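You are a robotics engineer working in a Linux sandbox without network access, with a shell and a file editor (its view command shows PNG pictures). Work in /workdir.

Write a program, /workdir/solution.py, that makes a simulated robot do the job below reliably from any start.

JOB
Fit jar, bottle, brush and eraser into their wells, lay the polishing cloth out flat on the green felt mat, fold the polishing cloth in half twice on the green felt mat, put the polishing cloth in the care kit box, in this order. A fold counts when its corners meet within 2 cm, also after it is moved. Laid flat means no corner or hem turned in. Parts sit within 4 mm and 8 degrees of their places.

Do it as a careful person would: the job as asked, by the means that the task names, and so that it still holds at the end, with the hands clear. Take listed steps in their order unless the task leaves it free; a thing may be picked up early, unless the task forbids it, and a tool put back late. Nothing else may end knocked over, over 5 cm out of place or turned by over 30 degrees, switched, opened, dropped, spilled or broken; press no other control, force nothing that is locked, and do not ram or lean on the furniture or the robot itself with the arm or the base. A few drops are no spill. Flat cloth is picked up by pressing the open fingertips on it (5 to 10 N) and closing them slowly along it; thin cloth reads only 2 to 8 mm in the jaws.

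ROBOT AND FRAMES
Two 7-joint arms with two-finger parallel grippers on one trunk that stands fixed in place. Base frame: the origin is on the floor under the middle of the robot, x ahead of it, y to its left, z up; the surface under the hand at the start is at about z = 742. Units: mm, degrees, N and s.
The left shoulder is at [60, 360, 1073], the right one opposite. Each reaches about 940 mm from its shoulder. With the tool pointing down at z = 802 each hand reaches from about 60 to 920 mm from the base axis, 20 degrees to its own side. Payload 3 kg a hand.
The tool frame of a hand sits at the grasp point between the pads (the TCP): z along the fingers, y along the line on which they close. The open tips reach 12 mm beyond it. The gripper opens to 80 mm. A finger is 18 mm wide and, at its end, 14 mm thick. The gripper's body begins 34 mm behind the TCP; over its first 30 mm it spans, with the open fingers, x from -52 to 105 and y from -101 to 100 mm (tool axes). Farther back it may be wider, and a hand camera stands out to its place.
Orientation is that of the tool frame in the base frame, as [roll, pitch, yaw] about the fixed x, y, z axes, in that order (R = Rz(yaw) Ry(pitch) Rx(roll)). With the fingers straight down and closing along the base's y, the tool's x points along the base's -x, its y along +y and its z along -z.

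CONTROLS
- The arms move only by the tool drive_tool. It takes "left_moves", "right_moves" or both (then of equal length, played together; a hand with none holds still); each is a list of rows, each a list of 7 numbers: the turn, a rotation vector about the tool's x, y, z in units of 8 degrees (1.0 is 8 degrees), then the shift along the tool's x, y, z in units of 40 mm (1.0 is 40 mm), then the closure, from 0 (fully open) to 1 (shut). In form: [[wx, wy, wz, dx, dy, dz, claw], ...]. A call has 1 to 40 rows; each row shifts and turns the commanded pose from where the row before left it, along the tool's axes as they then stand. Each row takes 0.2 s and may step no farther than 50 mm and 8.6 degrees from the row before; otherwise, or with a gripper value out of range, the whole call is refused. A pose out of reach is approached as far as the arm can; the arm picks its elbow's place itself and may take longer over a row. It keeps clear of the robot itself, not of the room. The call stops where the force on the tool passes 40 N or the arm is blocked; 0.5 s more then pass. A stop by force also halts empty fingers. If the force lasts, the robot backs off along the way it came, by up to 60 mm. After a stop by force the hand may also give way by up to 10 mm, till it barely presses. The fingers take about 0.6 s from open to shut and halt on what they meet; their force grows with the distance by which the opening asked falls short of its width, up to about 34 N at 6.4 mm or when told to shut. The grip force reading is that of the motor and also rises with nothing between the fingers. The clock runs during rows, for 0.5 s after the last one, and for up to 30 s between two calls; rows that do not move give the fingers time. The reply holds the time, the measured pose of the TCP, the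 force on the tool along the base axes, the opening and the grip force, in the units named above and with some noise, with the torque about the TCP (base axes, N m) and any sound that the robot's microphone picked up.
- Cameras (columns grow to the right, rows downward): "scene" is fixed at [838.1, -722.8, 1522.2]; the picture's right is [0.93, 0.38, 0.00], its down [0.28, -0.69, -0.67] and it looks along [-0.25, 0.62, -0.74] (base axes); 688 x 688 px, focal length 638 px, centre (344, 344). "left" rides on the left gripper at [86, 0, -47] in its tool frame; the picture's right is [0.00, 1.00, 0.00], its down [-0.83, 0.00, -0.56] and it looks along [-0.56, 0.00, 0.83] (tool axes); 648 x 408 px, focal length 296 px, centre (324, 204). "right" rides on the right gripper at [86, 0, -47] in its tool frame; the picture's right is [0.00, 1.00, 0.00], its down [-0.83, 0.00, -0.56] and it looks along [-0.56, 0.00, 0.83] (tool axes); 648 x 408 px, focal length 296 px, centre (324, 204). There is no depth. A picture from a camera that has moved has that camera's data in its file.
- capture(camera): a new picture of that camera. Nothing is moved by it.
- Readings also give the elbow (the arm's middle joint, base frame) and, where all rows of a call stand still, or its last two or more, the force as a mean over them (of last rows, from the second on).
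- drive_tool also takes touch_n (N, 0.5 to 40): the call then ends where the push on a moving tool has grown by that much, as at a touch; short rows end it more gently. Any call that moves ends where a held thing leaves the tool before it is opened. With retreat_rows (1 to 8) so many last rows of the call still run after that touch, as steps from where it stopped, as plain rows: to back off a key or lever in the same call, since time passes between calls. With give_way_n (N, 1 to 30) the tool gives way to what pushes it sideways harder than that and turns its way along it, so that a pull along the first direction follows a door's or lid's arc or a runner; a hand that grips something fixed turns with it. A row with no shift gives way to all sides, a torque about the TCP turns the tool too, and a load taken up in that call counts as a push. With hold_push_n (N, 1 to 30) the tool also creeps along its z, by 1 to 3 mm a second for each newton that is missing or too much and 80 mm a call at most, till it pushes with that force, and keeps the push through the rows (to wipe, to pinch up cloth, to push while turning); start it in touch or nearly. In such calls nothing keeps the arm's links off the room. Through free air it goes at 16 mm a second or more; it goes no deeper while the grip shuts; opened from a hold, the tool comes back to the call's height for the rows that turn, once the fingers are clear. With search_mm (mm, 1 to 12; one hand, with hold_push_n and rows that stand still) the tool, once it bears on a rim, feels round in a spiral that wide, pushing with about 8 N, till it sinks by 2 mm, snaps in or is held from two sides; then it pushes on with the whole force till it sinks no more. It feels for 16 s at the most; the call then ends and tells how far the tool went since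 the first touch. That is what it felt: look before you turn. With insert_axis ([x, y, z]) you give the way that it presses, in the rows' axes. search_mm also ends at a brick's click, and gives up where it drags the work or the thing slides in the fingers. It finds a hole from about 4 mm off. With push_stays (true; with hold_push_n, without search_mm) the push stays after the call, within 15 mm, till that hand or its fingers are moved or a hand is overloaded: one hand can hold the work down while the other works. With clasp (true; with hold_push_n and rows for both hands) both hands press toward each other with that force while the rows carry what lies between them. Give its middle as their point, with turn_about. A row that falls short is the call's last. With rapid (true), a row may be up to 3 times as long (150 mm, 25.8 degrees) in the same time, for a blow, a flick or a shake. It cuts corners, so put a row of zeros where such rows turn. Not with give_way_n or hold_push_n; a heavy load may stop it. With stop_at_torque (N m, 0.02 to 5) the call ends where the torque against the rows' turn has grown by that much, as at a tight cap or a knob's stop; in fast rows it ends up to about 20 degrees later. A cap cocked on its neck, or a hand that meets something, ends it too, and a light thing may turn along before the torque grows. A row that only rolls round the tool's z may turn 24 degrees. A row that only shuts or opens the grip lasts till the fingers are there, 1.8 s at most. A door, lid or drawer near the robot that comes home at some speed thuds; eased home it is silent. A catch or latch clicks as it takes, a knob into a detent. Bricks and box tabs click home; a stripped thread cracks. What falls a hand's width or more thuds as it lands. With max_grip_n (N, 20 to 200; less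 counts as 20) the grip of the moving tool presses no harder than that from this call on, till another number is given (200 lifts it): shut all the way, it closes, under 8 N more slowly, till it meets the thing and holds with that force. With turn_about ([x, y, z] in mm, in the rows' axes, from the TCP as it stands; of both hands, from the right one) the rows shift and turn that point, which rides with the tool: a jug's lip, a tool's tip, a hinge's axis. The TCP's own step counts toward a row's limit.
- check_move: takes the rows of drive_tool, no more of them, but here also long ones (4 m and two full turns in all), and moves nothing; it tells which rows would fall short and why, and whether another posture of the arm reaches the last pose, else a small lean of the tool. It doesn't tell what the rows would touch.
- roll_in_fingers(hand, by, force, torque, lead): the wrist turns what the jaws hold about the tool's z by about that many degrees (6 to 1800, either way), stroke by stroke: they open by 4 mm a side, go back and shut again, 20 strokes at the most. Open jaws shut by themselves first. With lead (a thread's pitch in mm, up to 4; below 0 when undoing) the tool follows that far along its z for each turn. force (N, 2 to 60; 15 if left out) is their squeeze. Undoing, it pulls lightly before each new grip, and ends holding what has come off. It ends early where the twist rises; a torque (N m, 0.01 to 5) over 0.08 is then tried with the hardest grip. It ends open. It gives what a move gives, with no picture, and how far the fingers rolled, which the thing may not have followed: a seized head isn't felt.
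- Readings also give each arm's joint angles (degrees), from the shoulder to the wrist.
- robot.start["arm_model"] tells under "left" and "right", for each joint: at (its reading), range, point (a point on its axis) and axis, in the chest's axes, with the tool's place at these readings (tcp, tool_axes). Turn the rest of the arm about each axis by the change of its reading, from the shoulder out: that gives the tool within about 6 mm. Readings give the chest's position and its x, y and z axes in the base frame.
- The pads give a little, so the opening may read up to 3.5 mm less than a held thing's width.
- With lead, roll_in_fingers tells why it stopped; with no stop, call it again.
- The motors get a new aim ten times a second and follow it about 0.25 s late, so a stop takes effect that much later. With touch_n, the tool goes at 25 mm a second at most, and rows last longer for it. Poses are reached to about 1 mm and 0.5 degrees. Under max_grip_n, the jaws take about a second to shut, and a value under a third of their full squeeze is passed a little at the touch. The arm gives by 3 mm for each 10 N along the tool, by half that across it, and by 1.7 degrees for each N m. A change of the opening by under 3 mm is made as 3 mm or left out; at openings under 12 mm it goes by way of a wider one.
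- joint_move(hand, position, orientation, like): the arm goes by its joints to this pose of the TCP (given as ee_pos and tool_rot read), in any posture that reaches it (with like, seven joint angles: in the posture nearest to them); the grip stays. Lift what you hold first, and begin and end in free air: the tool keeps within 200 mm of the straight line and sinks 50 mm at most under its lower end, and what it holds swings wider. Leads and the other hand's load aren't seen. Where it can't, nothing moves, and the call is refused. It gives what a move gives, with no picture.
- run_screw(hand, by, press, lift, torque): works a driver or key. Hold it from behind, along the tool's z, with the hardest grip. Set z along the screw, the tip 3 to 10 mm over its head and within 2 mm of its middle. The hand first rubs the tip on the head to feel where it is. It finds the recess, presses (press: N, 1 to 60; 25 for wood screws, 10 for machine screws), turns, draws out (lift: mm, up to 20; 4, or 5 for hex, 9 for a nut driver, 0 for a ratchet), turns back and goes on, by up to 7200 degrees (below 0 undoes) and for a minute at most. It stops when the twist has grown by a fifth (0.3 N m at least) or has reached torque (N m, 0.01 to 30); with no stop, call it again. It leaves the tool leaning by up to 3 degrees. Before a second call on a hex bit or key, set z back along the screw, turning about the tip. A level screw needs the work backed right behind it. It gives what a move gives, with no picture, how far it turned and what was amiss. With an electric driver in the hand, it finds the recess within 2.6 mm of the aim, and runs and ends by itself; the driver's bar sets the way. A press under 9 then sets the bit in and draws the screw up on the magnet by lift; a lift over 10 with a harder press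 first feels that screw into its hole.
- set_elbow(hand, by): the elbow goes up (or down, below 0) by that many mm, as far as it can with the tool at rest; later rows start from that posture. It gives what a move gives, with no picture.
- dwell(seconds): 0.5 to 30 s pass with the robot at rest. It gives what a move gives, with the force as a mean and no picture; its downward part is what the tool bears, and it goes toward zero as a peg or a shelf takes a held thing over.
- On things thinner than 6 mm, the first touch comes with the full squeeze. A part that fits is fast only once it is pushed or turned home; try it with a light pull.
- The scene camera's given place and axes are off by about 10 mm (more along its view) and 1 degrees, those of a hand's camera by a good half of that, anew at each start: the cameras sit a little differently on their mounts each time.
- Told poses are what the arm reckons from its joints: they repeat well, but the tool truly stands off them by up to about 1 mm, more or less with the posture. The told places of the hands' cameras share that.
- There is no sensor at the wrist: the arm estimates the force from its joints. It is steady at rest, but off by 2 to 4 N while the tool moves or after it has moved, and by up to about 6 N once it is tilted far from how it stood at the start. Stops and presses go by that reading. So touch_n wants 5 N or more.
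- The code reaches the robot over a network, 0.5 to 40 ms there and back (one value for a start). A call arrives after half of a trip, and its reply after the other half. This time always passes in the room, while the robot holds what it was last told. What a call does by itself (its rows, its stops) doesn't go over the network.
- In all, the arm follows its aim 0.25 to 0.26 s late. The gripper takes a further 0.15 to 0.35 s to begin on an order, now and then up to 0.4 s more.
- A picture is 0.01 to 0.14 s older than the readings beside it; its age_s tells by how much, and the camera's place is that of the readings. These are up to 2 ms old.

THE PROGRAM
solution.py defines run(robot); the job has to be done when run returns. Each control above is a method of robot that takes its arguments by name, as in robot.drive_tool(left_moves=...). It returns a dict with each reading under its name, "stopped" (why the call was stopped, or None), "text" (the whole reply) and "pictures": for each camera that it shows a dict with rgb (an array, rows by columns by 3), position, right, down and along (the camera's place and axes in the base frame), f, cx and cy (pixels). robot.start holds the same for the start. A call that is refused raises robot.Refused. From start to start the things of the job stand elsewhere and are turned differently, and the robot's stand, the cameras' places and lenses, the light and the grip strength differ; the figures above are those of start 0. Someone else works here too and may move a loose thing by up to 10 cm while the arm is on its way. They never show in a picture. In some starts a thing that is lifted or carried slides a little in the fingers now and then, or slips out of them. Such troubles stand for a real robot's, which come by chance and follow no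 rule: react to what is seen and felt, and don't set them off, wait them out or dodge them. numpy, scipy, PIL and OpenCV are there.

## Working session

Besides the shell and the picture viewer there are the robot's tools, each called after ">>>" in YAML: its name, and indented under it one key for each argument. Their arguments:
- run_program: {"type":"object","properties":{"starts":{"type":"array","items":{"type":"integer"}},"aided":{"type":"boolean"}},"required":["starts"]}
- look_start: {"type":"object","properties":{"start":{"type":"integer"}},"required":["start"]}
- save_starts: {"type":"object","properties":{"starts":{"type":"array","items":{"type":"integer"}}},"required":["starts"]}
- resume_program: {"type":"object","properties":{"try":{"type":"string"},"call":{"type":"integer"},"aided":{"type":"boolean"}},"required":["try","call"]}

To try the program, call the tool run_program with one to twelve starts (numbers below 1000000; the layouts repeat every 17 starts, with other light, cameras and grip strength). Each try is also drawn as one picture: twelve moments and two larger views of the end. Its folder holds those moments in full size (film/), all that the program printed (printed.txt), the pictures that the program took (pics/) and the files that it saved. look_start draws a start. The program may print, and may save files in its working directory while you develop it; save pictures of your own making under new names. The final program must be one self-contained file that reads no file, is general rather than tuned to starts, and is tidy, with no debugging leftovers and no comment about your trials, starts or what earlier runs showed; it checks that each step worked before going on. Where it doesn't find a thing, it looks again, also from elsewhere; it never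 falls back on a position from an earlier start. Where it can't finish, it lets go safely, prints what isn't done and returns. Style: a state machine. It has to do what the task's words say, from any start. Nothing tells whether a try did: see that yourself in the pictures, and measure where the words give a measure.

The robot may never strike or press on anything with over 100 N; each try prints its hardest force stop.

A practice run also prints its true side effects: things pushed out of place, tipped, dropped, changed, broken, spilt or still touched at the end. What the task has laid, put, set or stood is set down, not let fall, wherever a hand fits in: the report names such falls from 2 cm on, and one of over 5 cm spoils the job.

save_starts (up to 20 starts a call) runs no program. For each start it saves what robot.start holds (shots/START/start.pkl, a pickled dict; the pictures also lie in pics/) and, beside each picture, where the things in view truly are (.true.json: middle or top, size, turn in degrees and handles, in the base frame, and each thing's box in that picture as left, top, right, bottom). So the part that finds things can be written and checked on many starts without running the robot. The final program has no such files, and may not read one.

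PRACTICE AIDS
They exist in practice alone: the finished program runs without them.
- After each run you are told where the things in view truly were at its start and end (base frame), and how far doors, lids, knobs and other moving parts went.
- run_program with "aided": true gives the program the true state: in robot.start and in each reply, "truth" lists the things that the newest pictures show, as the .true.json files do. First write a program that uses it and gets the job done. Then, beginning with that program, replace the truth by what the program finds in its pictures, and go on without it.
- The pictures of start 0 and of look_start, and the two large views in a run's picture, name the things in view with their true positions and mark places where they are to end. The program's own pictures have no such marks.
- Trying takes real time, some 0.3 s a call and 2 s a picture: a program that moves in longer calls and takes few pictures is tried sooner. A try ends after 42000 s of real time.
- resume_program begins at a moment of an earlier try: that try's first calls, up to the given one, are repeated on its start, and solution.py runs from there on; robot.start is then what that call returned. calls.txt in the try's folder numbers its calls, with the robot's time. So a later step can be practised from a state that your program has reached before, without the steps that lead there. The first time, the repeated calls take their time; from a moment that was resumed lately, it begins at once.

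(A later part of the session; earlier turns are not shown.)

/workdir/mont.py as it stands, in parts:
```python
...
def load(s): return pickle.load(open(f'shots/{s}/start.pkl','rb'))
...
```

View /workdir/v/sc0.jpg

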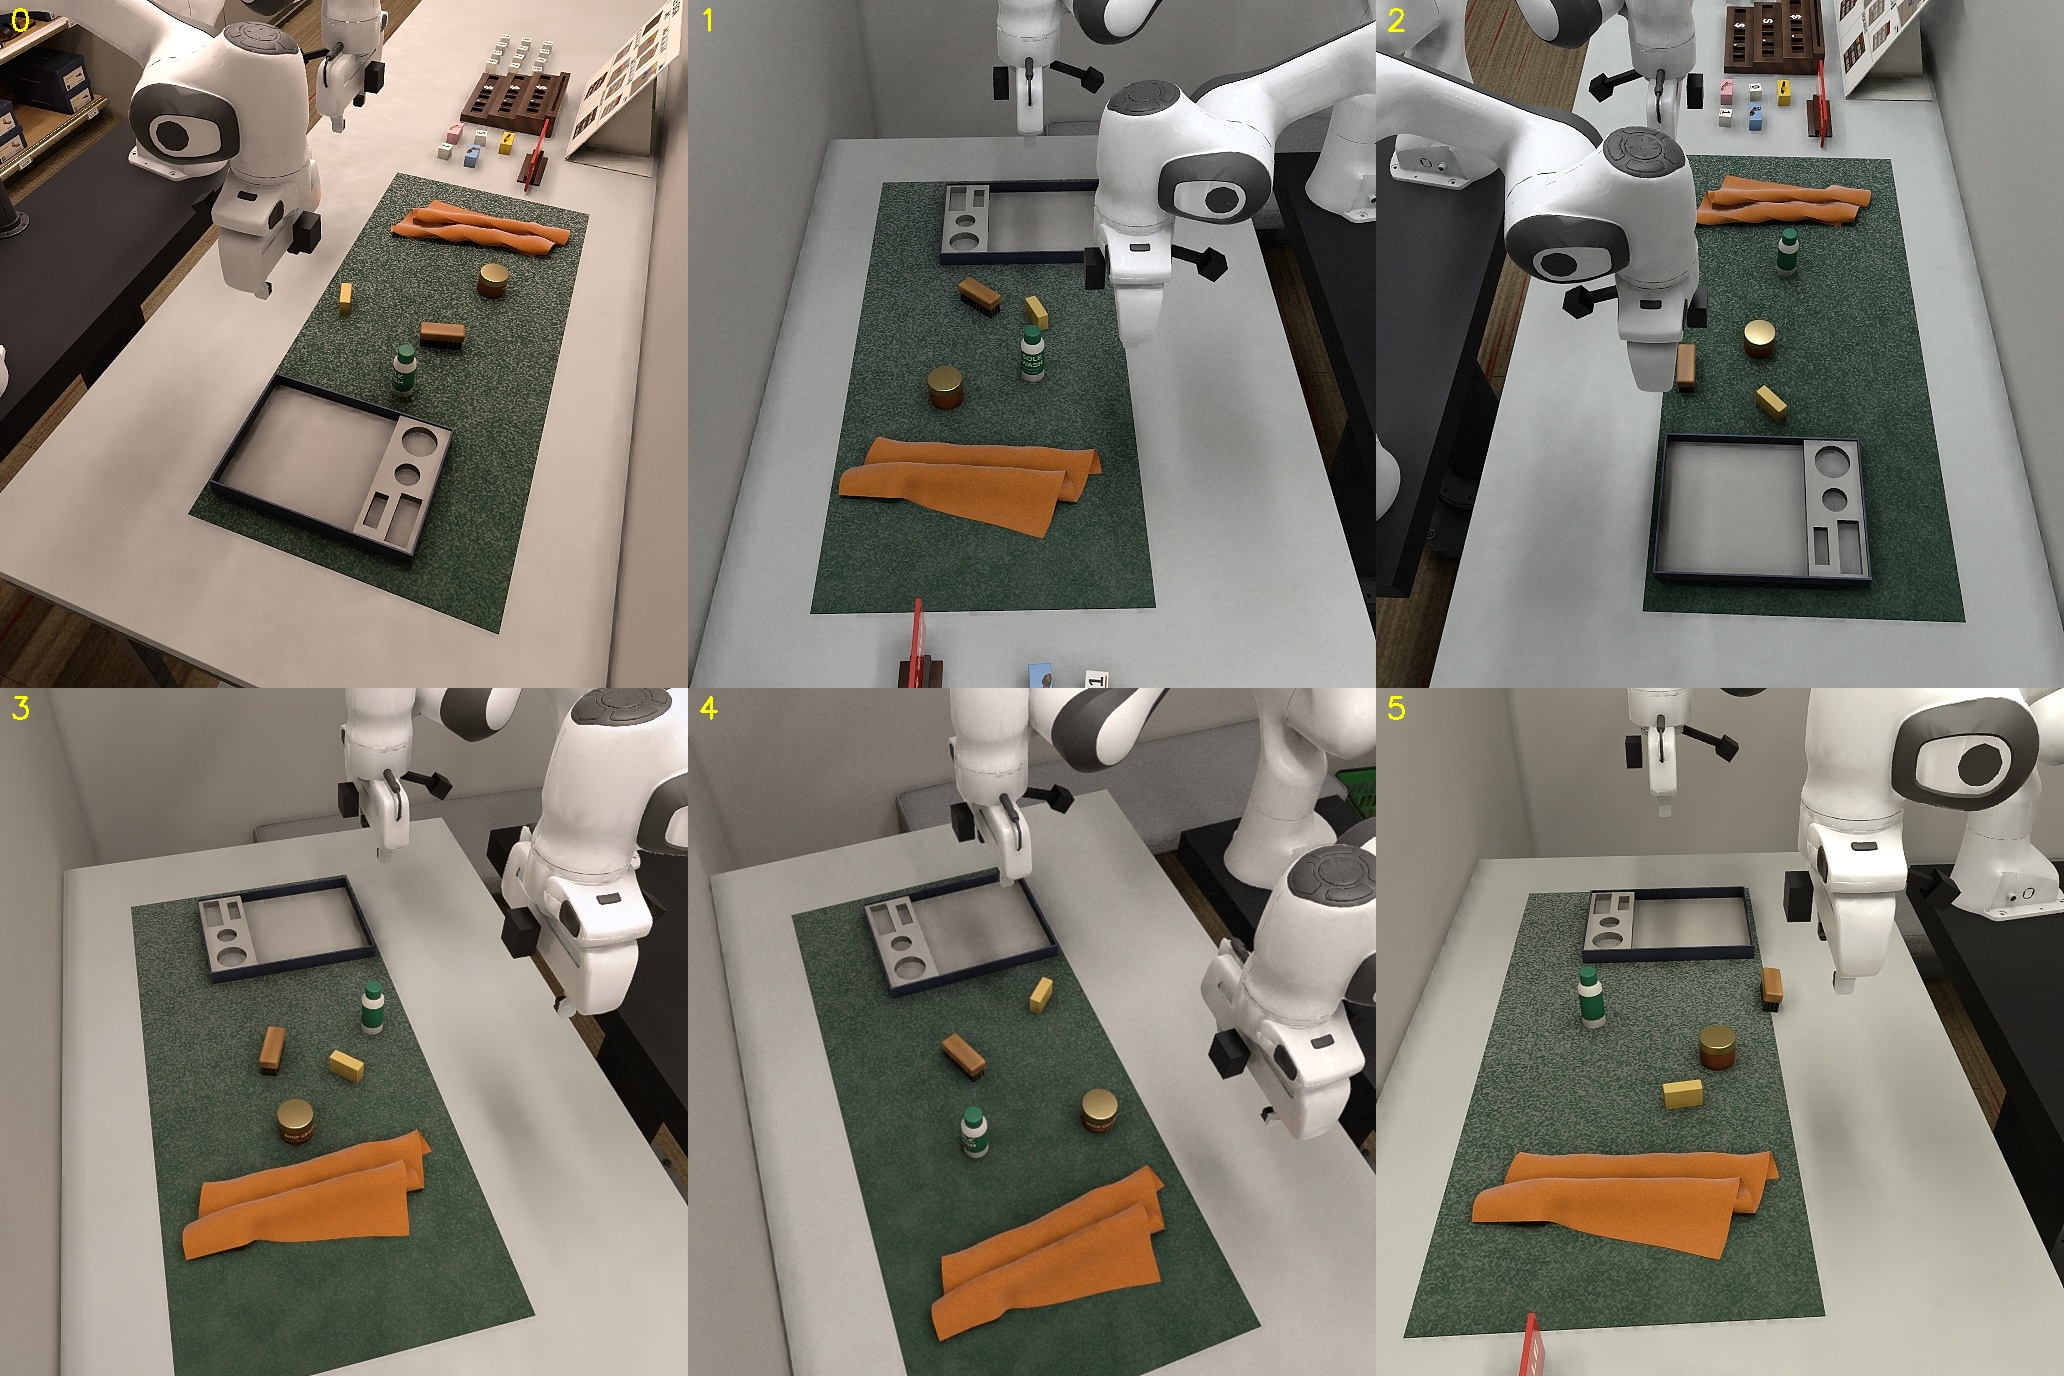

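View /workdir/v/sc1.jpg

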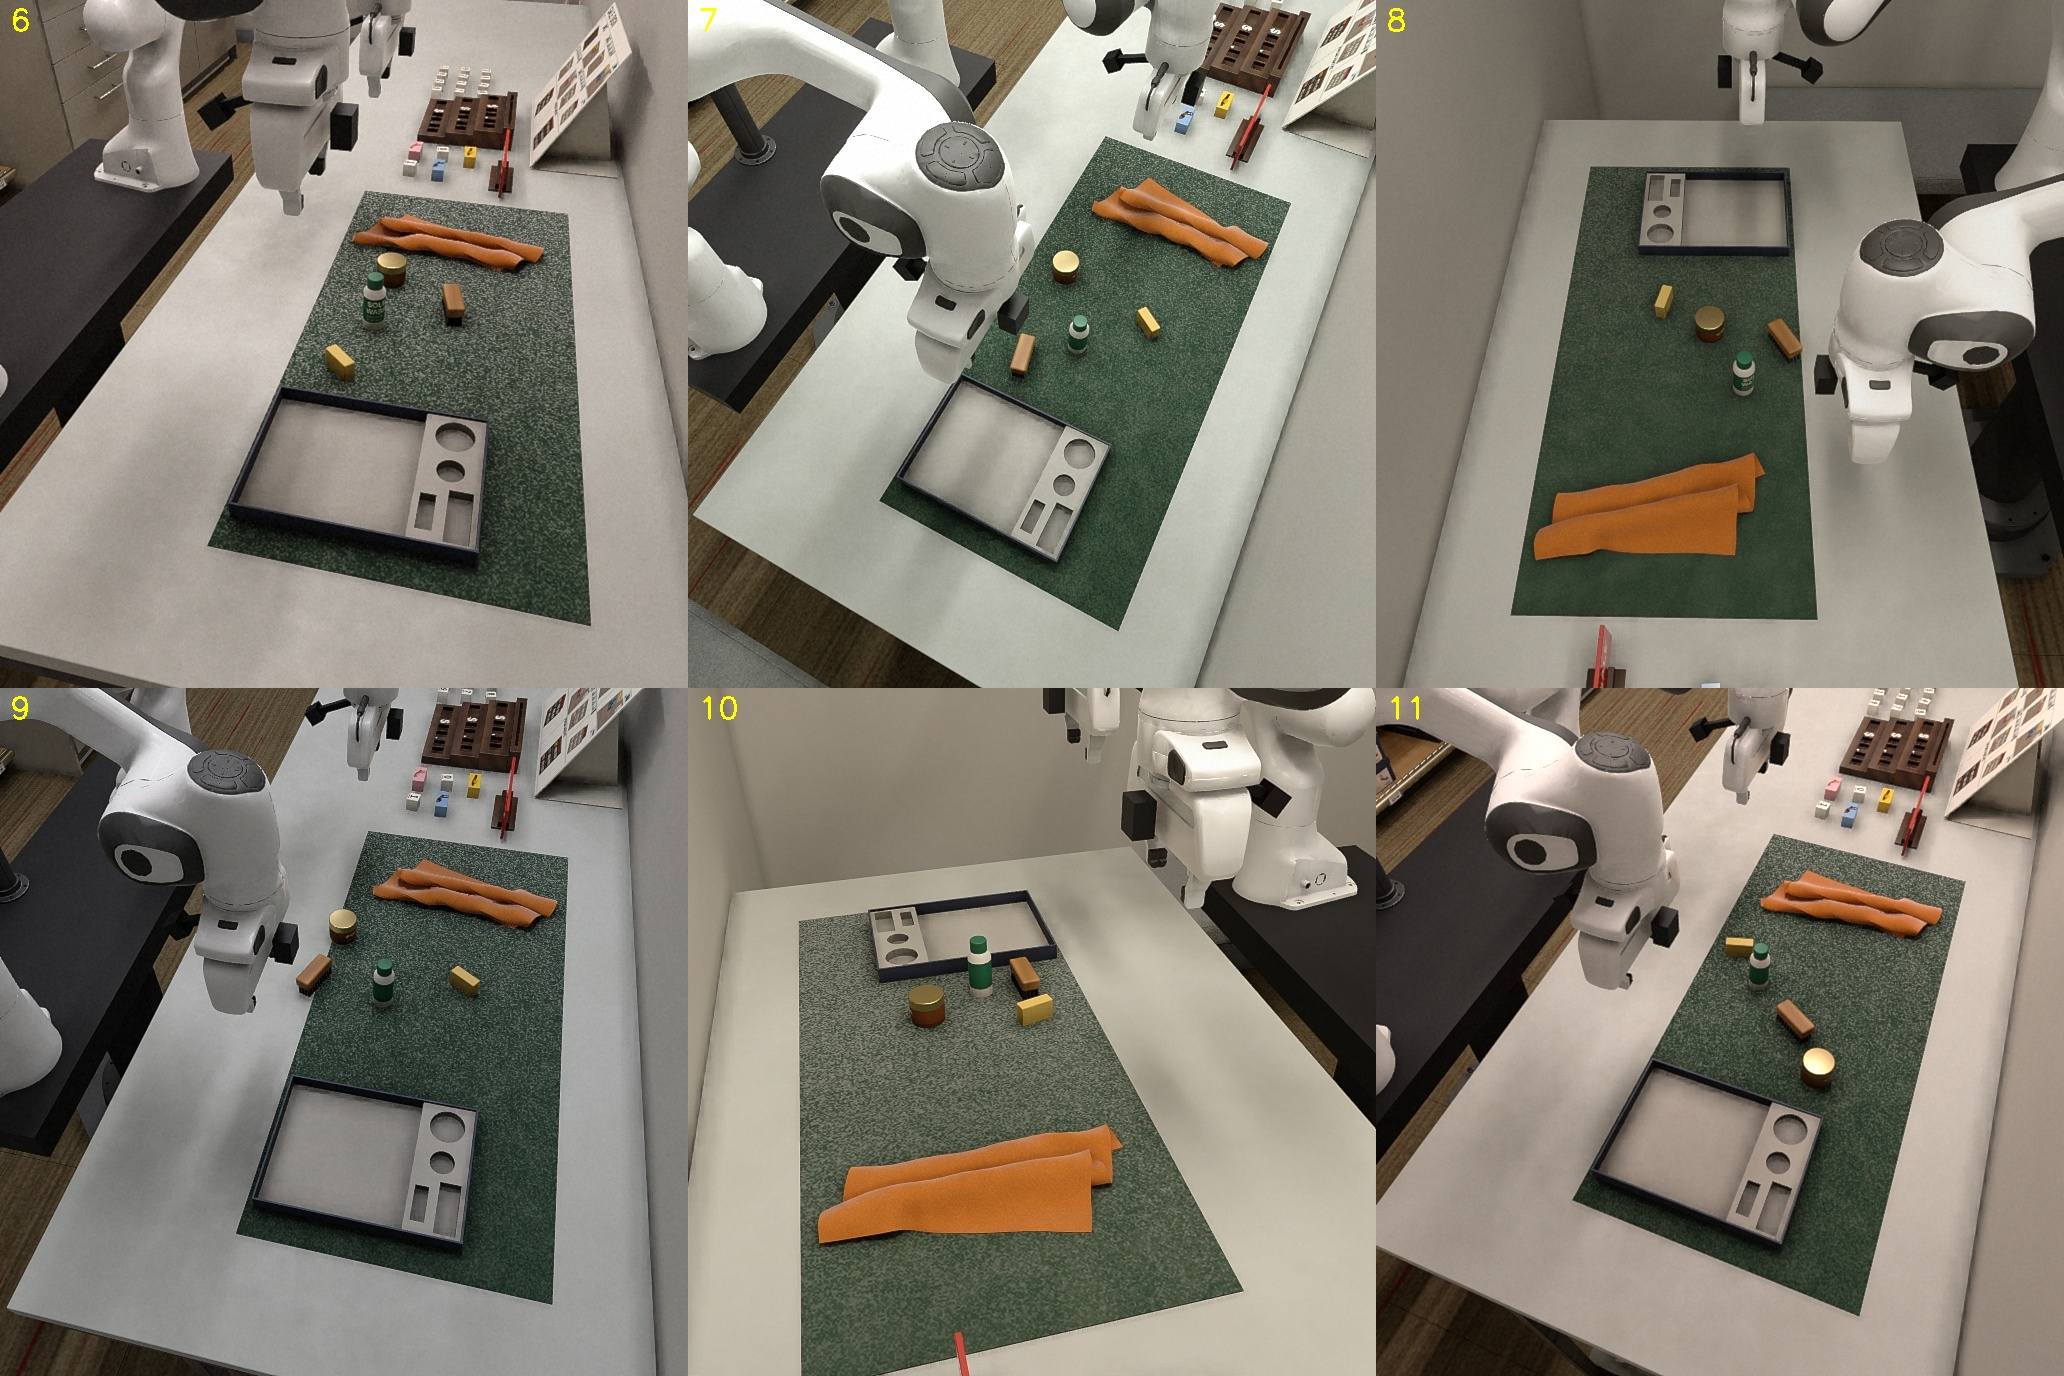

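View /workdir/v/sc2.jpg

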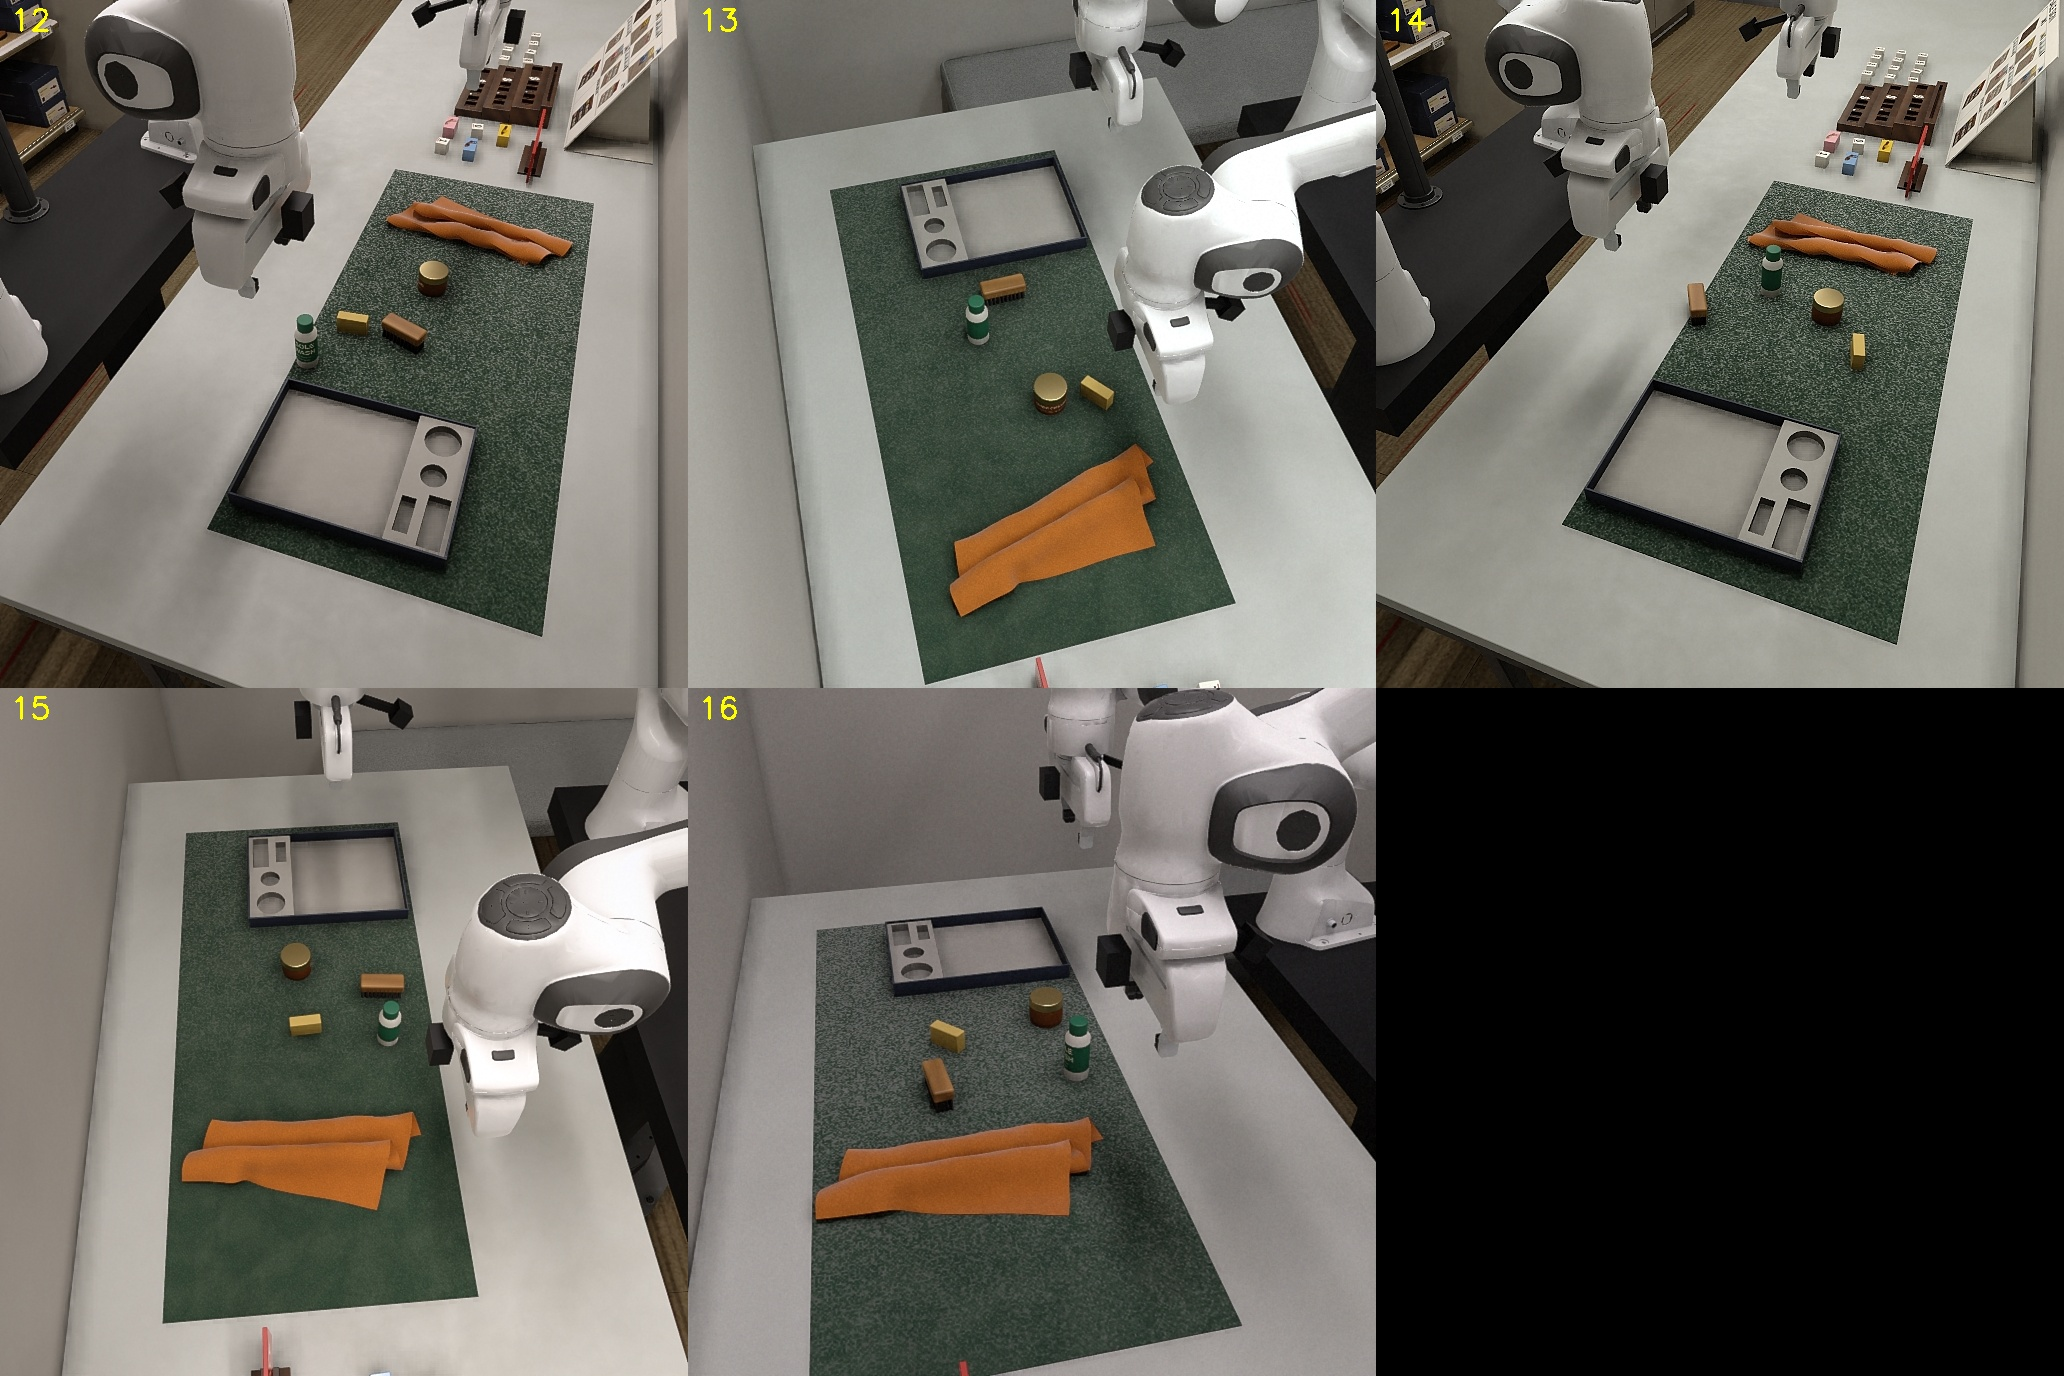

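```bash
cd /workdir; python3 -c "
import json
for s in range(17):
    seen={}
    for c in ['scene','left','right']:
        for t in json.load(open(f'shots/{s}/pics/000_{c}.true.json'))['things']:
            seen.setdefault(t['name']+('T' if 'top' in t else ''),t)
    print(s)
    for n,t in seen.items():
        if 'cloth' in n: print('  cloth',t['centre'],t['own_corners'],t['top_z'],t['lies_open'])
        else: print('  ',n[-8:],t.get('centre',t.get('top')),t['size'],t['yaw'],t.get('tilt') or '')
" | sed 's/\.0//g'
```

```text
0
   ream jar [779, 176, 763] [50, 50, 43] 117 
   h bottle [700, -105, 788] [34, 34, 92] -44 
   sh brush [730, 13, 760] [72, 28, 36] -164 
   e eraser [550, 39, 758] [50, 18, 32] -73 
  cloth [722, 338, 753] [[606, 411, 744], [550, 291, 743], [836, 298, 743], [887, 401, 749]] 773 0.4
   elt matT [710, 35, 742] [896, 416] 90 
   kit boxT [616, -270, 746] [198, 200] -90 
    kit box [655, -270, 755] [206, 286, 26] -90 
1
   ream jar [771, 137, 763] [50, 50, 43] 8 
   h bottle [644, 92, 788] [34, 34, 92] 176 
   sh brush [727, -63, 760] [72, 28, 36] -42 
   e eraser [636, -26, 758] [50, 18, 32] 113 
  cloth [732, 289, 753] [[635, 385, 744], [553, 282, 743], [834, 224, 743], [907, 314, 749]] 774 0.39
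   elt matT [710, 35, 742] [896, 416] 90 
   kit boxT [616, -270, 746] [198, 200] -90 
    kit box [655, -270, 755] [206, 286, 26] -90 
   one cube [580, 590, 754] [26, 26, 28] -96 
   le block [642, 595, 754] [56, 26, 28] -87 
2
   ream jar [651, -90, 763] [50, 50, 43] 116 
   h bottle [700, 81, 788] [34, 34, 92] -176 
   sh brush [536, -148, 760] [72, 28, 36] -88 
   e eraser [670, -206, 758] [50, 18, 32] -46 
  cloth [694, 240, 753] [[586, 324, 744], [517, 210, 743], [804, 189, 743], [865, 286, 746]] 774 0.4
   elt matT [710, -65, 742] [896, 416] 90 
   kit boxT [616, -370, 746] [198, 200] -90 
    kit box [655, -370, 755] [206, 286, 26] -90 
3
   ream jar [721, 160, 763] [50, 50, 43] -170 
   h bottle [563, -6, 788] [34, 34, 92] 32 
   sh brush [727, 20, 760] [72, 28, 36] -111 
   e eraser [626, 75, 758] [50, 18, 32] 134 
  cloth [723, 269, 753] [[615, 352, 744], [546, 240, 743], [833, 218, 743], [892, 317, 747]] 774 0.38
   elt matT [710, 35, 742] [896, 416] 90 
   kit boxT [616, -270, 746] [198, 200] -90 
    kit box [655, -270, 755] [206, 286, 26] -90 
4
   ream jar [574, 50, 763] [50, 50, 43] 173 
   h bottle [753, 34, 788] [34, 34, 92] 107 
   sh brush [727, -106, 760] [72, 28, 36] 113 
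   e eraser [575, -182, 758] [50, 18, 32] 45 
  cloth [705, 216, 753] [[593, 294, 744], [530, 177, 743], [818, 170, 743], [873, 269, 750]] 774 0.38
   elt matT [710, -65, 742] [896, 416] 90 
   kit boxT [616, -370, 746] [198, 200] -90 
    kit box [655, -370, 755] [206, 286, 26] -90 
   one cube [580, 490, 754] [26, 26, 28] -96 
   le block [642, 495, 754] [56, 26, 28] -87 
5
   ream jar [588, 87, 763] [50, 50, 43] 40 
   h bottle [768, -9, 788] [34, 34, 92] -25 
   sh brush [497, -53, 760] [72, 28, 36] 88 9
   e eraser [638, 172, 758] [50, 18, 32] -173 
  cloth [704, 322, 753] [[604, 415, 744], [526, 306, 743], [809, 261, 743], [877, 353, 747]] 773 0.39
   elt matT [710, 35, 742] [896, 416] 90 
   kit boxT [616, -270, 746] [198, 200] -90 
    kit box [655, -270, 755] [206, 286, 26] -90 
   one cube [580, 590, 754] [26, 26, 28] -96 
6
   ream jar [612, 60, 763] [50, 50, 43] 175 
   h bottle [605, -69, 788] [34, 34, 92] 27 
   sh brush [724, -10, 760] [72, 28, 36] 103 
   e eraser [579, -191, 758] [50, 18, 32] 137 
  cloth [695, 200, 753] [[602, 300, 744], [516, 198, 743], [795, 133, 743], [871, 218, 750]] 775 0.39
   elt matT [710, -65, 742] [896, 416] 90 
   kit boxT [616, -370, 746] [198, 200] -90 
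    kit box [655, -370, 755] [206, 286, 26] -90 
   one cube [580, 490, 754] [26, 26, 28] -96 
   le block [642, 495, 754] [56, 26, 28] -87 
   e header [780, 510, 781] [200, 6, 70] -90 
   le block [580, 580, 754] [56, 26, 28] -90 
7
   ream jar [579, 15, 763] [50, 50, 43] 118 
   h bottle [666, -115, 788] [34, 34, 92] -130 
   sh brush [592, -186, 760] [72, 28, 36] 101 
   e eraser [764, -23, 758] [50, 18, 32] 144 
  cloth [734, 223, 753] [[631, 314, 744], [555, 206, 743], [839, 164, 743], [907, 258, 749]] 774 0.39
   elt matT [710, -65, 742] [896, 416] 90 
   kit boxT [616, -370, 746] [198, 200] -90 
    kit box [655, -370, 755] [206, 286, 26] -90 
   le block [642, 495, 754] [56, 26, 28] -87 
   one cube [580, 490, 754] [26, 26, 28] -96 
   e header [780, 510, 781] [200, 6, 70] -90 
   der rack [780, 510, 750] [120, 50, 20] -90 
8
   ream jar [708, 9, 763] [50, 50, 43] -91 
   h bottle [650, 121, 788] [34, 34, 92] -131 
   sh brush [580, 39, 760] [72, 28, 36] 120 
   e eraser [791, -45, 758] [50, 18, 32] 76 
  cloth [785, 337, 753] [[663, 399, 744], [617, 274, 743], [902, 307, 743], [945, 412, 750]] 774 0.39
   elt matT [760, 35, 742] [896, 416] 90 
   kit boxT [666, -270, 746] [198, 200] -90 
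    kit box [705, -270, 755] [206, 286, 26] -90 
   one cube [630, 590, 754] [26, 26, 28] -96 
   le block [692, 595, 754] [56, 26, 28] -87 
9
   ream jar [517, 17, 763] [50, 50, 43] 84 
   h bottle [618, -121, 788] [34, 34, 92] 137 
   sh brush [494, -106, 760] [72, 28, 36] -112 4
   e eraser [749, -63, 758] [50, 18, 32] -33 
  cloth [725, 167, 753] [[631, 265, 744], [546, 163, 743], [826, 99, 743], [900, 189, 748]] 774 0.39
   elt matT [710, -115, 742] [896, 416] 90 
   kit boxT [616, -420, 746] [198, 200] -90 
    kit box [655, -420, 755] [206, 286, 26] -90 
   one cube [580, 440, 754] [26, 26, 28] -96 
   le block [642, 445, 754] [56, 26, 28] -87 
   le block [580, 530, 754] [56, 26, 28] -90 
   e header [780, 460, 781] [200, 6, 70] -90 
   ero cube [642, 530, 754] [26, 26, 28] -82 
   der rack [780, 460, 750] [120, 50, 20] -90 
   le block [704, 530, 754] [56, 26, 28] -88 
10
   ream jar [737, -102, 763] [50, 50, 43] 55 
   h bottle [649, -152, 788] [34, 34, 92] -33 
   sh brush [583, -143, 760] [72, 28, 36] -86 
   e eraser [587, -61, 758] [50, 18, 32] -165 
  cloth [727, 243, 753] [[623, 332, 744], [550, 220, 743], [834, 187, 743], [899, 280, 749]] 774 0.39
   elt matT [710, -15, 742] [896, 416] 90 
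   kit boxT [616, -320, 746] [198, 200] -90 
    kit box [655, -320, 755] [206, 286, 26] -90 
11
   ream jar [764, -85, 763] [50, 50, 43] 102 
   h bottle [612, 65, 788] [34, 34, 92] -176 
   sh brush [702, -7, 760] [72, 28, 36] -34 
   e eraser [555, 121, 758] [50, 18, 32] -164 
  cloth [719, 317, 753] [[605, 393, 744], [543, 277, 743], [832, 273, 743], [884, 377, 748]] 774 0.39
   elt matT [710, 35, 742] [896, 416] 90 
   kit boxT [616, -270, 746] [198, 200] -90 
    kit box [655, -270, 755] [206, 286, 26] -90 
   one cube [580, 590, 754] [26, 26, 28] -96 
   le block [642, 595, 754] [56, 26, 28] -87 
12
   ream jar [666, 25, 763] [50, 50, 43] -87 
   h bottle [520, -205, 788] [34, 34, 92] 9 
   sh brush [651, -115, 760] [72, 28, 36] 160 
   e eraser [566, -117, 758] [50, 18, 32] -175 
  cloth [714, 209, 753] [[621, 310, 744], [534, 209, 743], [813, 140, 743], [889, 227, 749]] 774 0.39
   elt matT [710, -65, 742] [896, 416] 90 
   kit boxT [616, -370, 746] [198, 200] -90 
    kit box [655, -370, 755] [206, 286, 26] -90 
13
   ream jar [706, 69, 763] [50, 50, 43] 170 
   h bottle [784, -78, 788] [34, 34, 92] -11 
   sh brush [726, -147, 760] [72, 28, 36] -179 
   e eraser [636, 81, 758] [50, 18, 32] 128 
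  cloth [753, 277, 753] [[628, 332, 744], [587, 206, 743], [872, 253, 743], [907, 364, 749]] 774 0.39
   elt matT [760, -15, 742] [896, 416] 90 
   kit boxT [666, -320, 746] [198, 200] -90 
    kit box [705, -320, 755] [206, 286, 26] -90 
   one cube [630, 540, 754] [26, 26, 28] -96 
   le block [692, 545, 754] [56, 26, 28] -87 
14
   ream jar [715, -62, 763] [50, 50, 43] 164 
   h bottle [607, -32, 788] [34, 34, 92] -163 
   sh brush [508, -128, 760] [72, 28, 36] 117 
   e eraser [784, -142, 758] [50, 18, 32] -76 
  cloth [694, 143, 753] [[587, 227, 744], [517, 114, 743], [805, 93, 743], [864, 192, 750]] 774 0.39
   elt matT [710, -115, 742] [896, 416] 90 
   kit boxT [616, -420, 746] [198, 200] -90 
    kit box [655, -420, 755] [206, 286, 26] -90 
   one cube [580, 440, 754] [26, 26, 28] -96 
   le block [642, 445, 754] [56, 26, 28] -87 
   e header [780, 460, 781] [200, 6, 70] -90 
15
   ream jar [718, -70, 763] [50, 50, 43] -51 
   h bottle [577, 77, 788] [34, 34, 92] -21 
   sh brush [578, -12, 760] [72, 28, 36] -5 
   e eraser [709, 53, 758] [50, 18, 32] -177 
  cloth [725, 266, 753] [[624, 358, 744], [546, 250, 743], [830, 207, 743], [899, 296, 750]] 775 0.39
   elt matT [710, 35, 742] [896, 416] 90 
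   kit boxT [616, -270, 746] [198, 200] -90 
    kit box [655, -270, 755] [206, 286, 26] -90 
   one cube [580, 590, 754] [26, 26, 28] -96 
   le block [642, 595, 754] [56, 26, 28] -87 
16
   ream jar [576, -161, 763] [50, 50, 43] -24 
   h bottle [564, -26, 788] [34, 34, 92] 89 
   sh brush [755, -20, 760] [72, 28, 36] 97 
   e eraser [730, -127, 758] [50, 18, 32] -45 
  cloth [741, 130, 753] [[636, 217, 744], [563, 106, 743], [849, 75, 743], [914, 169, 750]] 774 0.39
   elt matT [710, -65, 742] [896, 416] 90 
   kit boxT [616, -370, 746] [198, 200] -90 
    kit box [655, -370, 755] [206, 286, 26] -90 
   one cube [580, 490, 754] [26, 26, 28] -96 
   le block [642, 495, 754] [56, 26, 28] -87 
   e header [780, 510, 781] [200, 6, 70] -90 
```

```bash
cd /workdir; cat > lib0.py <<'E'
import numpy as np, time, pickle
from scipy.spatial.transform import Rotation as Rot
def Rz(a): return Rot.from_euler('z',a,degrees=True).as_matrix()
def Ry(a): return Rot.from_euler('y',a,degrees=True).as_matrix()
def Rx(a): return Rot.from_euler('x',a,degrees=True).as_matrix()
DOWN=np.diag([-1.,1,-1])
def ori(yaw=0,pitch=0,roll=0):
    # yaw about base z; pitch>0: fingers point to the heading (+x at yaw 0)
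    return Rz(yaw)@Ry(-pitch)@Rx(roll)@DOWN
class Bot:
    def __init__(s,robot):
        s.r=robot; s.last=robot.start; s.claw={h:1-robot.start[h+'_opening']/80 for h in('left','right')}
        s.log=[]
    def pose(s,h):
        return np.array(s.last[h+'_ee_pos'],float),Rot.from_euler('xyz',s.last[h+'_tool_rot'],degrees=True).as_matrix()
    def rows(s,h,path):
        p,R=s.pose(h); out=[]
        for q,Q,c in path:
            w=Rot.from_matrix(R.T@Q).as_rotvec(degrees=True)/8; d=R.T@(q-p)/40
            out.append([*map(float,w),*map(float,d),float(np.clip(c,0,1))]); p,R=q,Q
        return out
    def line(s,a,b,n):
        (p,R,c),(q,Q,e)=a,b
        w=Rot.from_matrix(R.T@Q).as_rotvec()
        return [(p+(q-p)*t,R@Rot.from_rotvec(w*t).as_matrix(),c+(e-c)*t) for t in np.arange(1,n+1)/n]
    def play(s,paths,hold=0,**kw):
        n=max(len(v) for v in paths.values())+hold
        a={h+'_moves':s.rows(h,v+[v[-1]]*(n-len(v))) for h,v in paths.items()}
        t=time.time(); r=s.r.drive_tool(**a,**kw); s.last=r
        for h,v in paths.items(): s.claw[h]=v[-1][2]
        print('t=%.1f real %.1f n=%d'%(r['clock'],time.time()-t,n),r['stopped'],*[(h,r[h+'_ee_pos'],r[h+'_tool_rot'],r[h+'_force'],r[h+'_opening']) for h in paths],list(r['pictures']))
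        return r
    def go(s,step=45,turn=8,hold=0,n=None,kw={},**tg):
        ab={}
        for h,t in tg.items():
            p,R=s.pose(h); q=np.array(t[0],float) if t[0] is not None else p; Q=t[1] if len(t)>1 and t[1] is not None else R
            c=t[2] if len(t)>2 else s.claw[h]
            ab[h]=((p,R,s.claw[h]),(q,Q,c))
        if n is None: n=max(1,*[int(np.ceil(max(np.linalg.norm(a[0]-b[0])/step,np.degrees(Rot.from_matrix(a[1].T@b[1]).magnitude())/turn))) for a,b in ab.values()])
        return s.play({h:s.line(a,b,n) for h,(a,b) in ab.items()},hold=hold,**kw)
    def snap(s,cam,tag=''):
        t=time.time(); r=s.r.capture(camera=cam); print('snap',cam,tag,'real %.1f'%(time.time()-t),r['clock'])
        s.log.append((tag,cam,{k:v for k,v in r.items()})); return r
    def save(s): pickle.dump(s.log,open('log.pkl','wb'))
E
cat > solution.py <<'E'
import sys,os,time
sys.path.insert(0,'/workdir')
print(os.getcwd(), os.listdir('.'))
from lib0 import *
def run(robot):
    b=Bot(robot)
    print([a for a in dir(robot) if not a.startswith('_')])
    r=b.go(right=([750,-270,930],ori(0,-20)),left=([720,338,950],ori(0,-20)))
    print(r['text']); print(list(r))
    r=b.snap('right','box'); print(r['text']); print(list(r))
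    b.snap('left','cloth')
    b.go(right=([700,-270,900],ori(90,-10)),left=([640,338,870],ori(0,10)),hold=1)
    b.snap('right','box2'); b.snap('left','cloth2');b.snap('scene')
    b.go(right=([720,-270,850],ori(0,0)),left=([800,338,850],ori(0,0)),hold=1)
    b.snap('right','box3'); b.snap('left','cloth3')
    print(robot.check_move(right_moves=[[0,0,0,-5,0,0,0]]))
    b.save()
E
```

```text
(no output)
```

>>> run_program:
  starts: [0]
  aided: true

```text
start 0: the program crashed; ended at 2 s after 2 calls; force stops 0; side effects: none; picture: runs/002_start0/film.png
truly, at the start (base frame, mm): shoe cream jar middle [779.0, 176.0, 763.0], turned 117.0 degrees; sole wash bottle middle [700.0, -105.0, 788.0], turned -44.0 degrees; polish brush middle [730.0, 13.0, 760.0], turned -164.0 degrees; suede eraser middle [550.0, 39.0, 758.0], turned -73.0 degrees; polishing cloth middle [722.0, 338.0, 753.0], its own corners [[606.0, 411.0, 744.0], [550.0, 291.0, 743.0], [836.0, 298.0, 743.0], [887.0, 401.0, 749.0]], 40% lying open; green felt mat top [710.0, 35.0, 742.0], turned 90.0 degrees; care kit box top [616.0, -270.0, 746.0], turned -90.0 degrees; care kit box middle [655.0, -270.0, 755.0], turned -90.0 degrees
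truly, at the end (base frame, mm): shoe cream jar middle [779.0, 176.0, 763.0], turned 117.0 degrees; sole wash bottle middle [700.0, -105.0, 788.0], turned -44.0 degrees; polish brush middle [730.0, 13.0, 760.0], turned -164.0 degrees; suede eraser middle [550.0, 39.0, 758.0], turned -73.0 degrees; polishing cloth middle [722.0, 338.0, 753.0], its own corners [[606.0, 411.0, 744.0], [550.0, 291.0, 743.0], [836.0, 298.0, 743.0], [887.0, 401.0, 749.0]], 40% lying open; green felt mat top [710.0, 35.0, 742.0], turned 90.0 degrees; care kit box top [616.0, -270.0, 746.0], turned -90.0 degrees; care kit box middle [655.0, -270.0, 755.0], turned -90.0 degrees; sale header middle [780.0, 610.0, 781.0], turned -90.0 degrees; harbour style block middle [642.0, 595.0, 754.0], turned -87.0 degrees; header rack middle [780.0, 610.0, 750.0], turned -90.0 degrees; number one cube middle [580.0, 590.0, 754.0], turned -96.0 degrees; meadow style block middle [704.0, 680.0, 754.0], turned -88.0 degrees; number zero cube middle [642.0, 680.0, 754.0], turned -82.0 degrees; dune style block middle [580.0, 680.0, 754.0], turned -90.0 degrees
/workdir/runs/002_start0 ['.link', 'solution.py', 'printed.txt', 'pics']
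['Refused', 'start']
t=2.0 real 2.7 n=7 None ('right', [750.4, -270.0, 929.0], [-180.0, -19.9, -180.0], [-0.4, -0.6, -1.7], 80.0) ('left', [719.9, 338.0, 949.6], [-180.0, -19.9, 179.9], [-0.3, -0.7, -0.6], 80.0) []
clock: 2.0
left_ee_pos: [719.9, 338.0, 949.6]
left_tool_rot: [-180.0, -19.9, 179.9]
left_force: [-0.3, -0.7, -0.6]
left_torque: [0.14, 0.02, 0.02]
left_opening: 80.0
left_grip_force: 0.0
left_joint angles: [2.4, 39.7, -0.9, 75.5, 1.1, 84.7, 1.2]
left_elbow: [325.0, 349.9, 1263.0]
right_ee_pos: [750.4, -270.0, 929.0]
right_tool_rot: [-180.0, -19.9, -180.0]
right_force: [-0.4, -0.6, -1.7]
right_torque: [-0.06, -0.16, 0.07]
right_opening: 80.0
right_grip_force: 0.0
right_joint angles: [7.1, 50.0, -0.6, 60.8, 2.7, 89.0, 6.1]
right_elbow: [352.9, -323.9, 1213.1]
left joints allow a turn about the tool's z of: [230.0, -130.0]
right joints allow a turn about the tool's z of: [120.0, -230.0]
chest position: [0.3, -0.0, 1073.0]
chest axes: [[1.0, -0.0001, -0.0002], [0.0001, 1.0, 0.0], [0.0002, 0.0, 1.0]]
['stopped', 'text', 'clock', 'left_ee_pos', 'left_tool_rot', 'left_force', 'left_torque', 'left_opening', 'left_grip_force', 'left_joint angles', 'left_elbow', 'right_ee_pos', 'right_tool_rot', 'right_force', 'right_torque', 'right_opening', 'right_grip_force', 'right_joint angles', 'right_elbow', "left joints allow a turn about the tool's z of", "right joints allow a turn about the tool's z of", 'chest position', 'chest axes', 'truth', 'pictures']
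Traceback (most recent call last):
  File "solution.py", line 10, in run
    r=b.snap('right','box'); print(r['text']); print(list(r))
  File "/workdir/lib0.py", line 42, in snap
    t=time.time(); r=s.r.capture(camera=cam); print('snap',cam,tag,'real %.1f'%(time.time()-t),r['clock'])
                                                                                               ~^^^^^^^^^
KeyError: 'clock'
```

```bash
cd /workdir; sed -i "s/,r\['clock'\])\$/)/" lib0.py; sed -i "s/^    r=b.snap('right','box'); print(r\['text'\]); print(list(r))/    r=b.snap('right','box'); print(r['text']); print(list(r))/" solution.py; sed -i "/print(r\['text'\]); print(list(r))\$/{/snap/!d}" solution.py; cat solution.py; grep -n snap lib0.py
```

```text
import sys,os,time
sys.path.insert(0,'/workdir')
print(os.getcwd(), os.listdir('.'))
from lib0 import *
def run(robot):
    b=Bot(robot)
    print([a for a in dir(robot) if not a.startswith('_')])
    r=b.go(right=([750,-270,930],ori(0,-20)),left=([720,338,950],ori(0,-20)))
    r=b.snap('right','box'); print(r['text']); print(list(r))
    b.snap('left','cloth')
    b.go(right=([700,-270,900],ori(90,-10)),left=([640,338,870],ori(0,10)),hold=1)
    b.snap('right','box2'); b.snap('left','cloth2');b.snap('scene')
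    b.go(right=([720,-270,850],ori(0,0)),left=([800,338,850],ori(0,0)),hold=1)
    b.snap('right','box3'); b.snap('left','cloth3')
    print(robot.check_move(right_moves=[[0,0,0,-5,0,0,0]]))
    b.save()
41:    def snap(s,cam,tag=''):
42:        t=time.time(); r=s.r.capture(camera=cam); print('snap',cam,tag,'real %.1f'%(time.time()-t))
```

>>> run_program:
  starts: [0]
  aided: true

```text
start 0: the program ran to its end; ended at 8 s after 11 calls; force stops 0; side effects: none; picture: runs/003_start0/film.png
truly, at the start (base frame, mm): shoe cream jar middle [779.0, 176.0, 763.0], turned 117.0 degrees; sole wash bottle middle [700.0, -105.0, 788.0], turned -44.0 degrees; polish brush middle [730.0, 13.0, 760.0], turned -164.0 degrees; suede eraser middle [550.0, 39.0, 758.0], turned -73.0 degrees; polishing cloth middle [722.0, 338.0, 753.0], its own corners [[606.0, 411.0, 744.0], [550.0, 291.0, 743.0], [836.0, 298.0, 743.0], [887.0, 401.0, 749.0]], 40% lying open; green felt mat top [710.0, 35.0, 742.0], turned 90.0 degrees; care kit box top [616.0, -270.0, 746.0], turned -90.0 degrees; care kit box middle [655.0, -270.0, 755.0], turned -90.0 degrees
truly, at the end (base frame, mm): shoe cream jar middle [779.0, 176.0, 763.0], turned 117.0 degrees; sole wash bottle middle [700.0, -105.0, 788.0], turned -44.0 degrees; polish brush middle [730.0, 13.0, 760.0], turned -164.0 degrees; polishing cloth middle [722.0, 338.0, 753.0], its own corners [[606.0, 411.0, 744.0], [550.0, 291.0, 743.0], [836.0, 298.0, 743.0], [887.0, 401.0, 749.0]], 40% lying open; care kit box top [616.0, -270.0, 746.0], turned -90.0 degrees; care kit box middle [655.0, -270.0, 755.0], turned -90.0 degrees; header rack middle [780.0, 610.0, 750.0], turned -90.0 degrees;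 harbour style block middle [642.0, 595.0, 754.0], turned -87.0 degrees; number one cube middle [580.0, 590.0, 754.0], turned -96.0 degrees; meadow style block middle [704.0, 680.0, 754.0], turned -88.0 degrees; number zero cube middle [642.0, 680.0, 754.0], turned -82.0 degrees; dune style block middle [580.0, 680.0, 754.0], turned -90.0 degrees
 -10.1, -90.0], [-1.3, 2.2, -1.4], 80.0) ('left', [639.7, 337.1, 870.6], [179.9, 9.7, -180.0], [1.7, -1.1, 1.1], 80.0) []
snap right box2 real 1.1
snap left cloth2 real 0.6
snap scene  real 0.8
t=8.4 real 5.5 n=13 None ('right', [720.2, -270.2, 849.4], [179.8, 0.1, 180.0], [-2.1, 0.6, 0.1], 80.0) ('left', [801.0, 338.8, 850.5], [-180.0, 0.1, -180.0], [-0.3, -1.1, 0.2], 80.0) []
snap right box3 real 0.8
snap left cloth3 real 0.6
{'stopped': None, 'text': 'right hand would fall short: row 1 (row 1: the arm is stretched; short by 57.0 mm and 0.0 degrees; no clear posture reaches the last pose from here)', 'right hand would fall short': 'row 1 (row 1: the arm is stretched; short by 57.0 mm and 0.0 degrees; no clear posture reaches the last pose from here)', 'truth': [{'name': 'shoe cream jar', 'centre': [779.0, 176.0, 763.0], 'size': [50.0, 50.0, 43.0], 'yaw': 117.0, 'tilt': 0, 'foot_top_z': [742.0, 785.0]}, {'name': 'sole wash bottle', 'centre': [700.0, -105.0, 788.0], 'size': [34.0, 34.0, 92.0], 'yaw': -44.0, 'tilt': 0, 'foot_top_z': [742.0, 834.0]}, {'name': 'polish brush', 'centre': [730.0, 13.0, 760.0], 'size': [72.0, 28.0, 36.0], 'yaw': -164.0, 'tilt': 0, 'foot_top_z': [742.0, 778.0]}, {'name': 'polishing cloth', 'centre': [722.0, 338.0, 753.0], 'corners': [[606.0, 411.0, 744.0], [564.0, 259.0, 755.0], [859.0, 306.0, 762.0], [887.0, 401.0, 749.0]], 'top_z': 773.0, 'own_corners': [[606.0, 411.0, 744.0], [550.0, 291.0, 743.0], [836.0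, 298.0, 743.0], [887.0, 401.0, 749.0]], 'lies_open': 0.4}, {'name': 'care kit box', 'top': [616.0, -270.0, 746.0], 'size': [198.0, 200.0], 'yaw': -90.0}, {'name': 'care kit box', 'centre': [655.0, -270.0, 755.0], 'size': [206.0, 286.0, 26.0], 'yaw': -90.0, 'tilt': 0, 'foot_top_z': [742.0, 768.0]}, {'name': 'sale header', 'centre': [780.0, 610.0, 781.0], 'size': [200.0, 6.0, 70.0], 'yaw': -90.0, 'tilt': 0, 'foot_top_z': [746.0, 816.0]}, {'name': 'header rack', 'centre': [780.0, 610.0, 750.0], 'size': [120.0, 50.0, 20.0], 'yaw': -90.0, 'tilt': 0, 'foot_top_z': [740.0, 760.0]}, {'name': 'harbour style block', 'centre': [642.0, 595.0, 754.0], 'size': [56.0, 26.0, 28.0], 'yaw': -87.0, 'tilt': 0, 'foot_top_z': [740.0, 768.0]}, {'name': 'meadow style block', 'centre': [704.0, 680.0, 754.0], 'size': [56.0, 26.0, 28.0], 'yaw': -88.0, 'tilt': 0, 'foot_top_z': [740.0, 768.0]}, {'name': 'number zero cube', 'centre': [642.0, 680.0, 754.0], 'size': [26.0, 26.0, 28.0], 'yaw': -82.0, 'tilt': 0, 'foot_top_z': [740.0, 768.0]}], 'pictures': {}}
```

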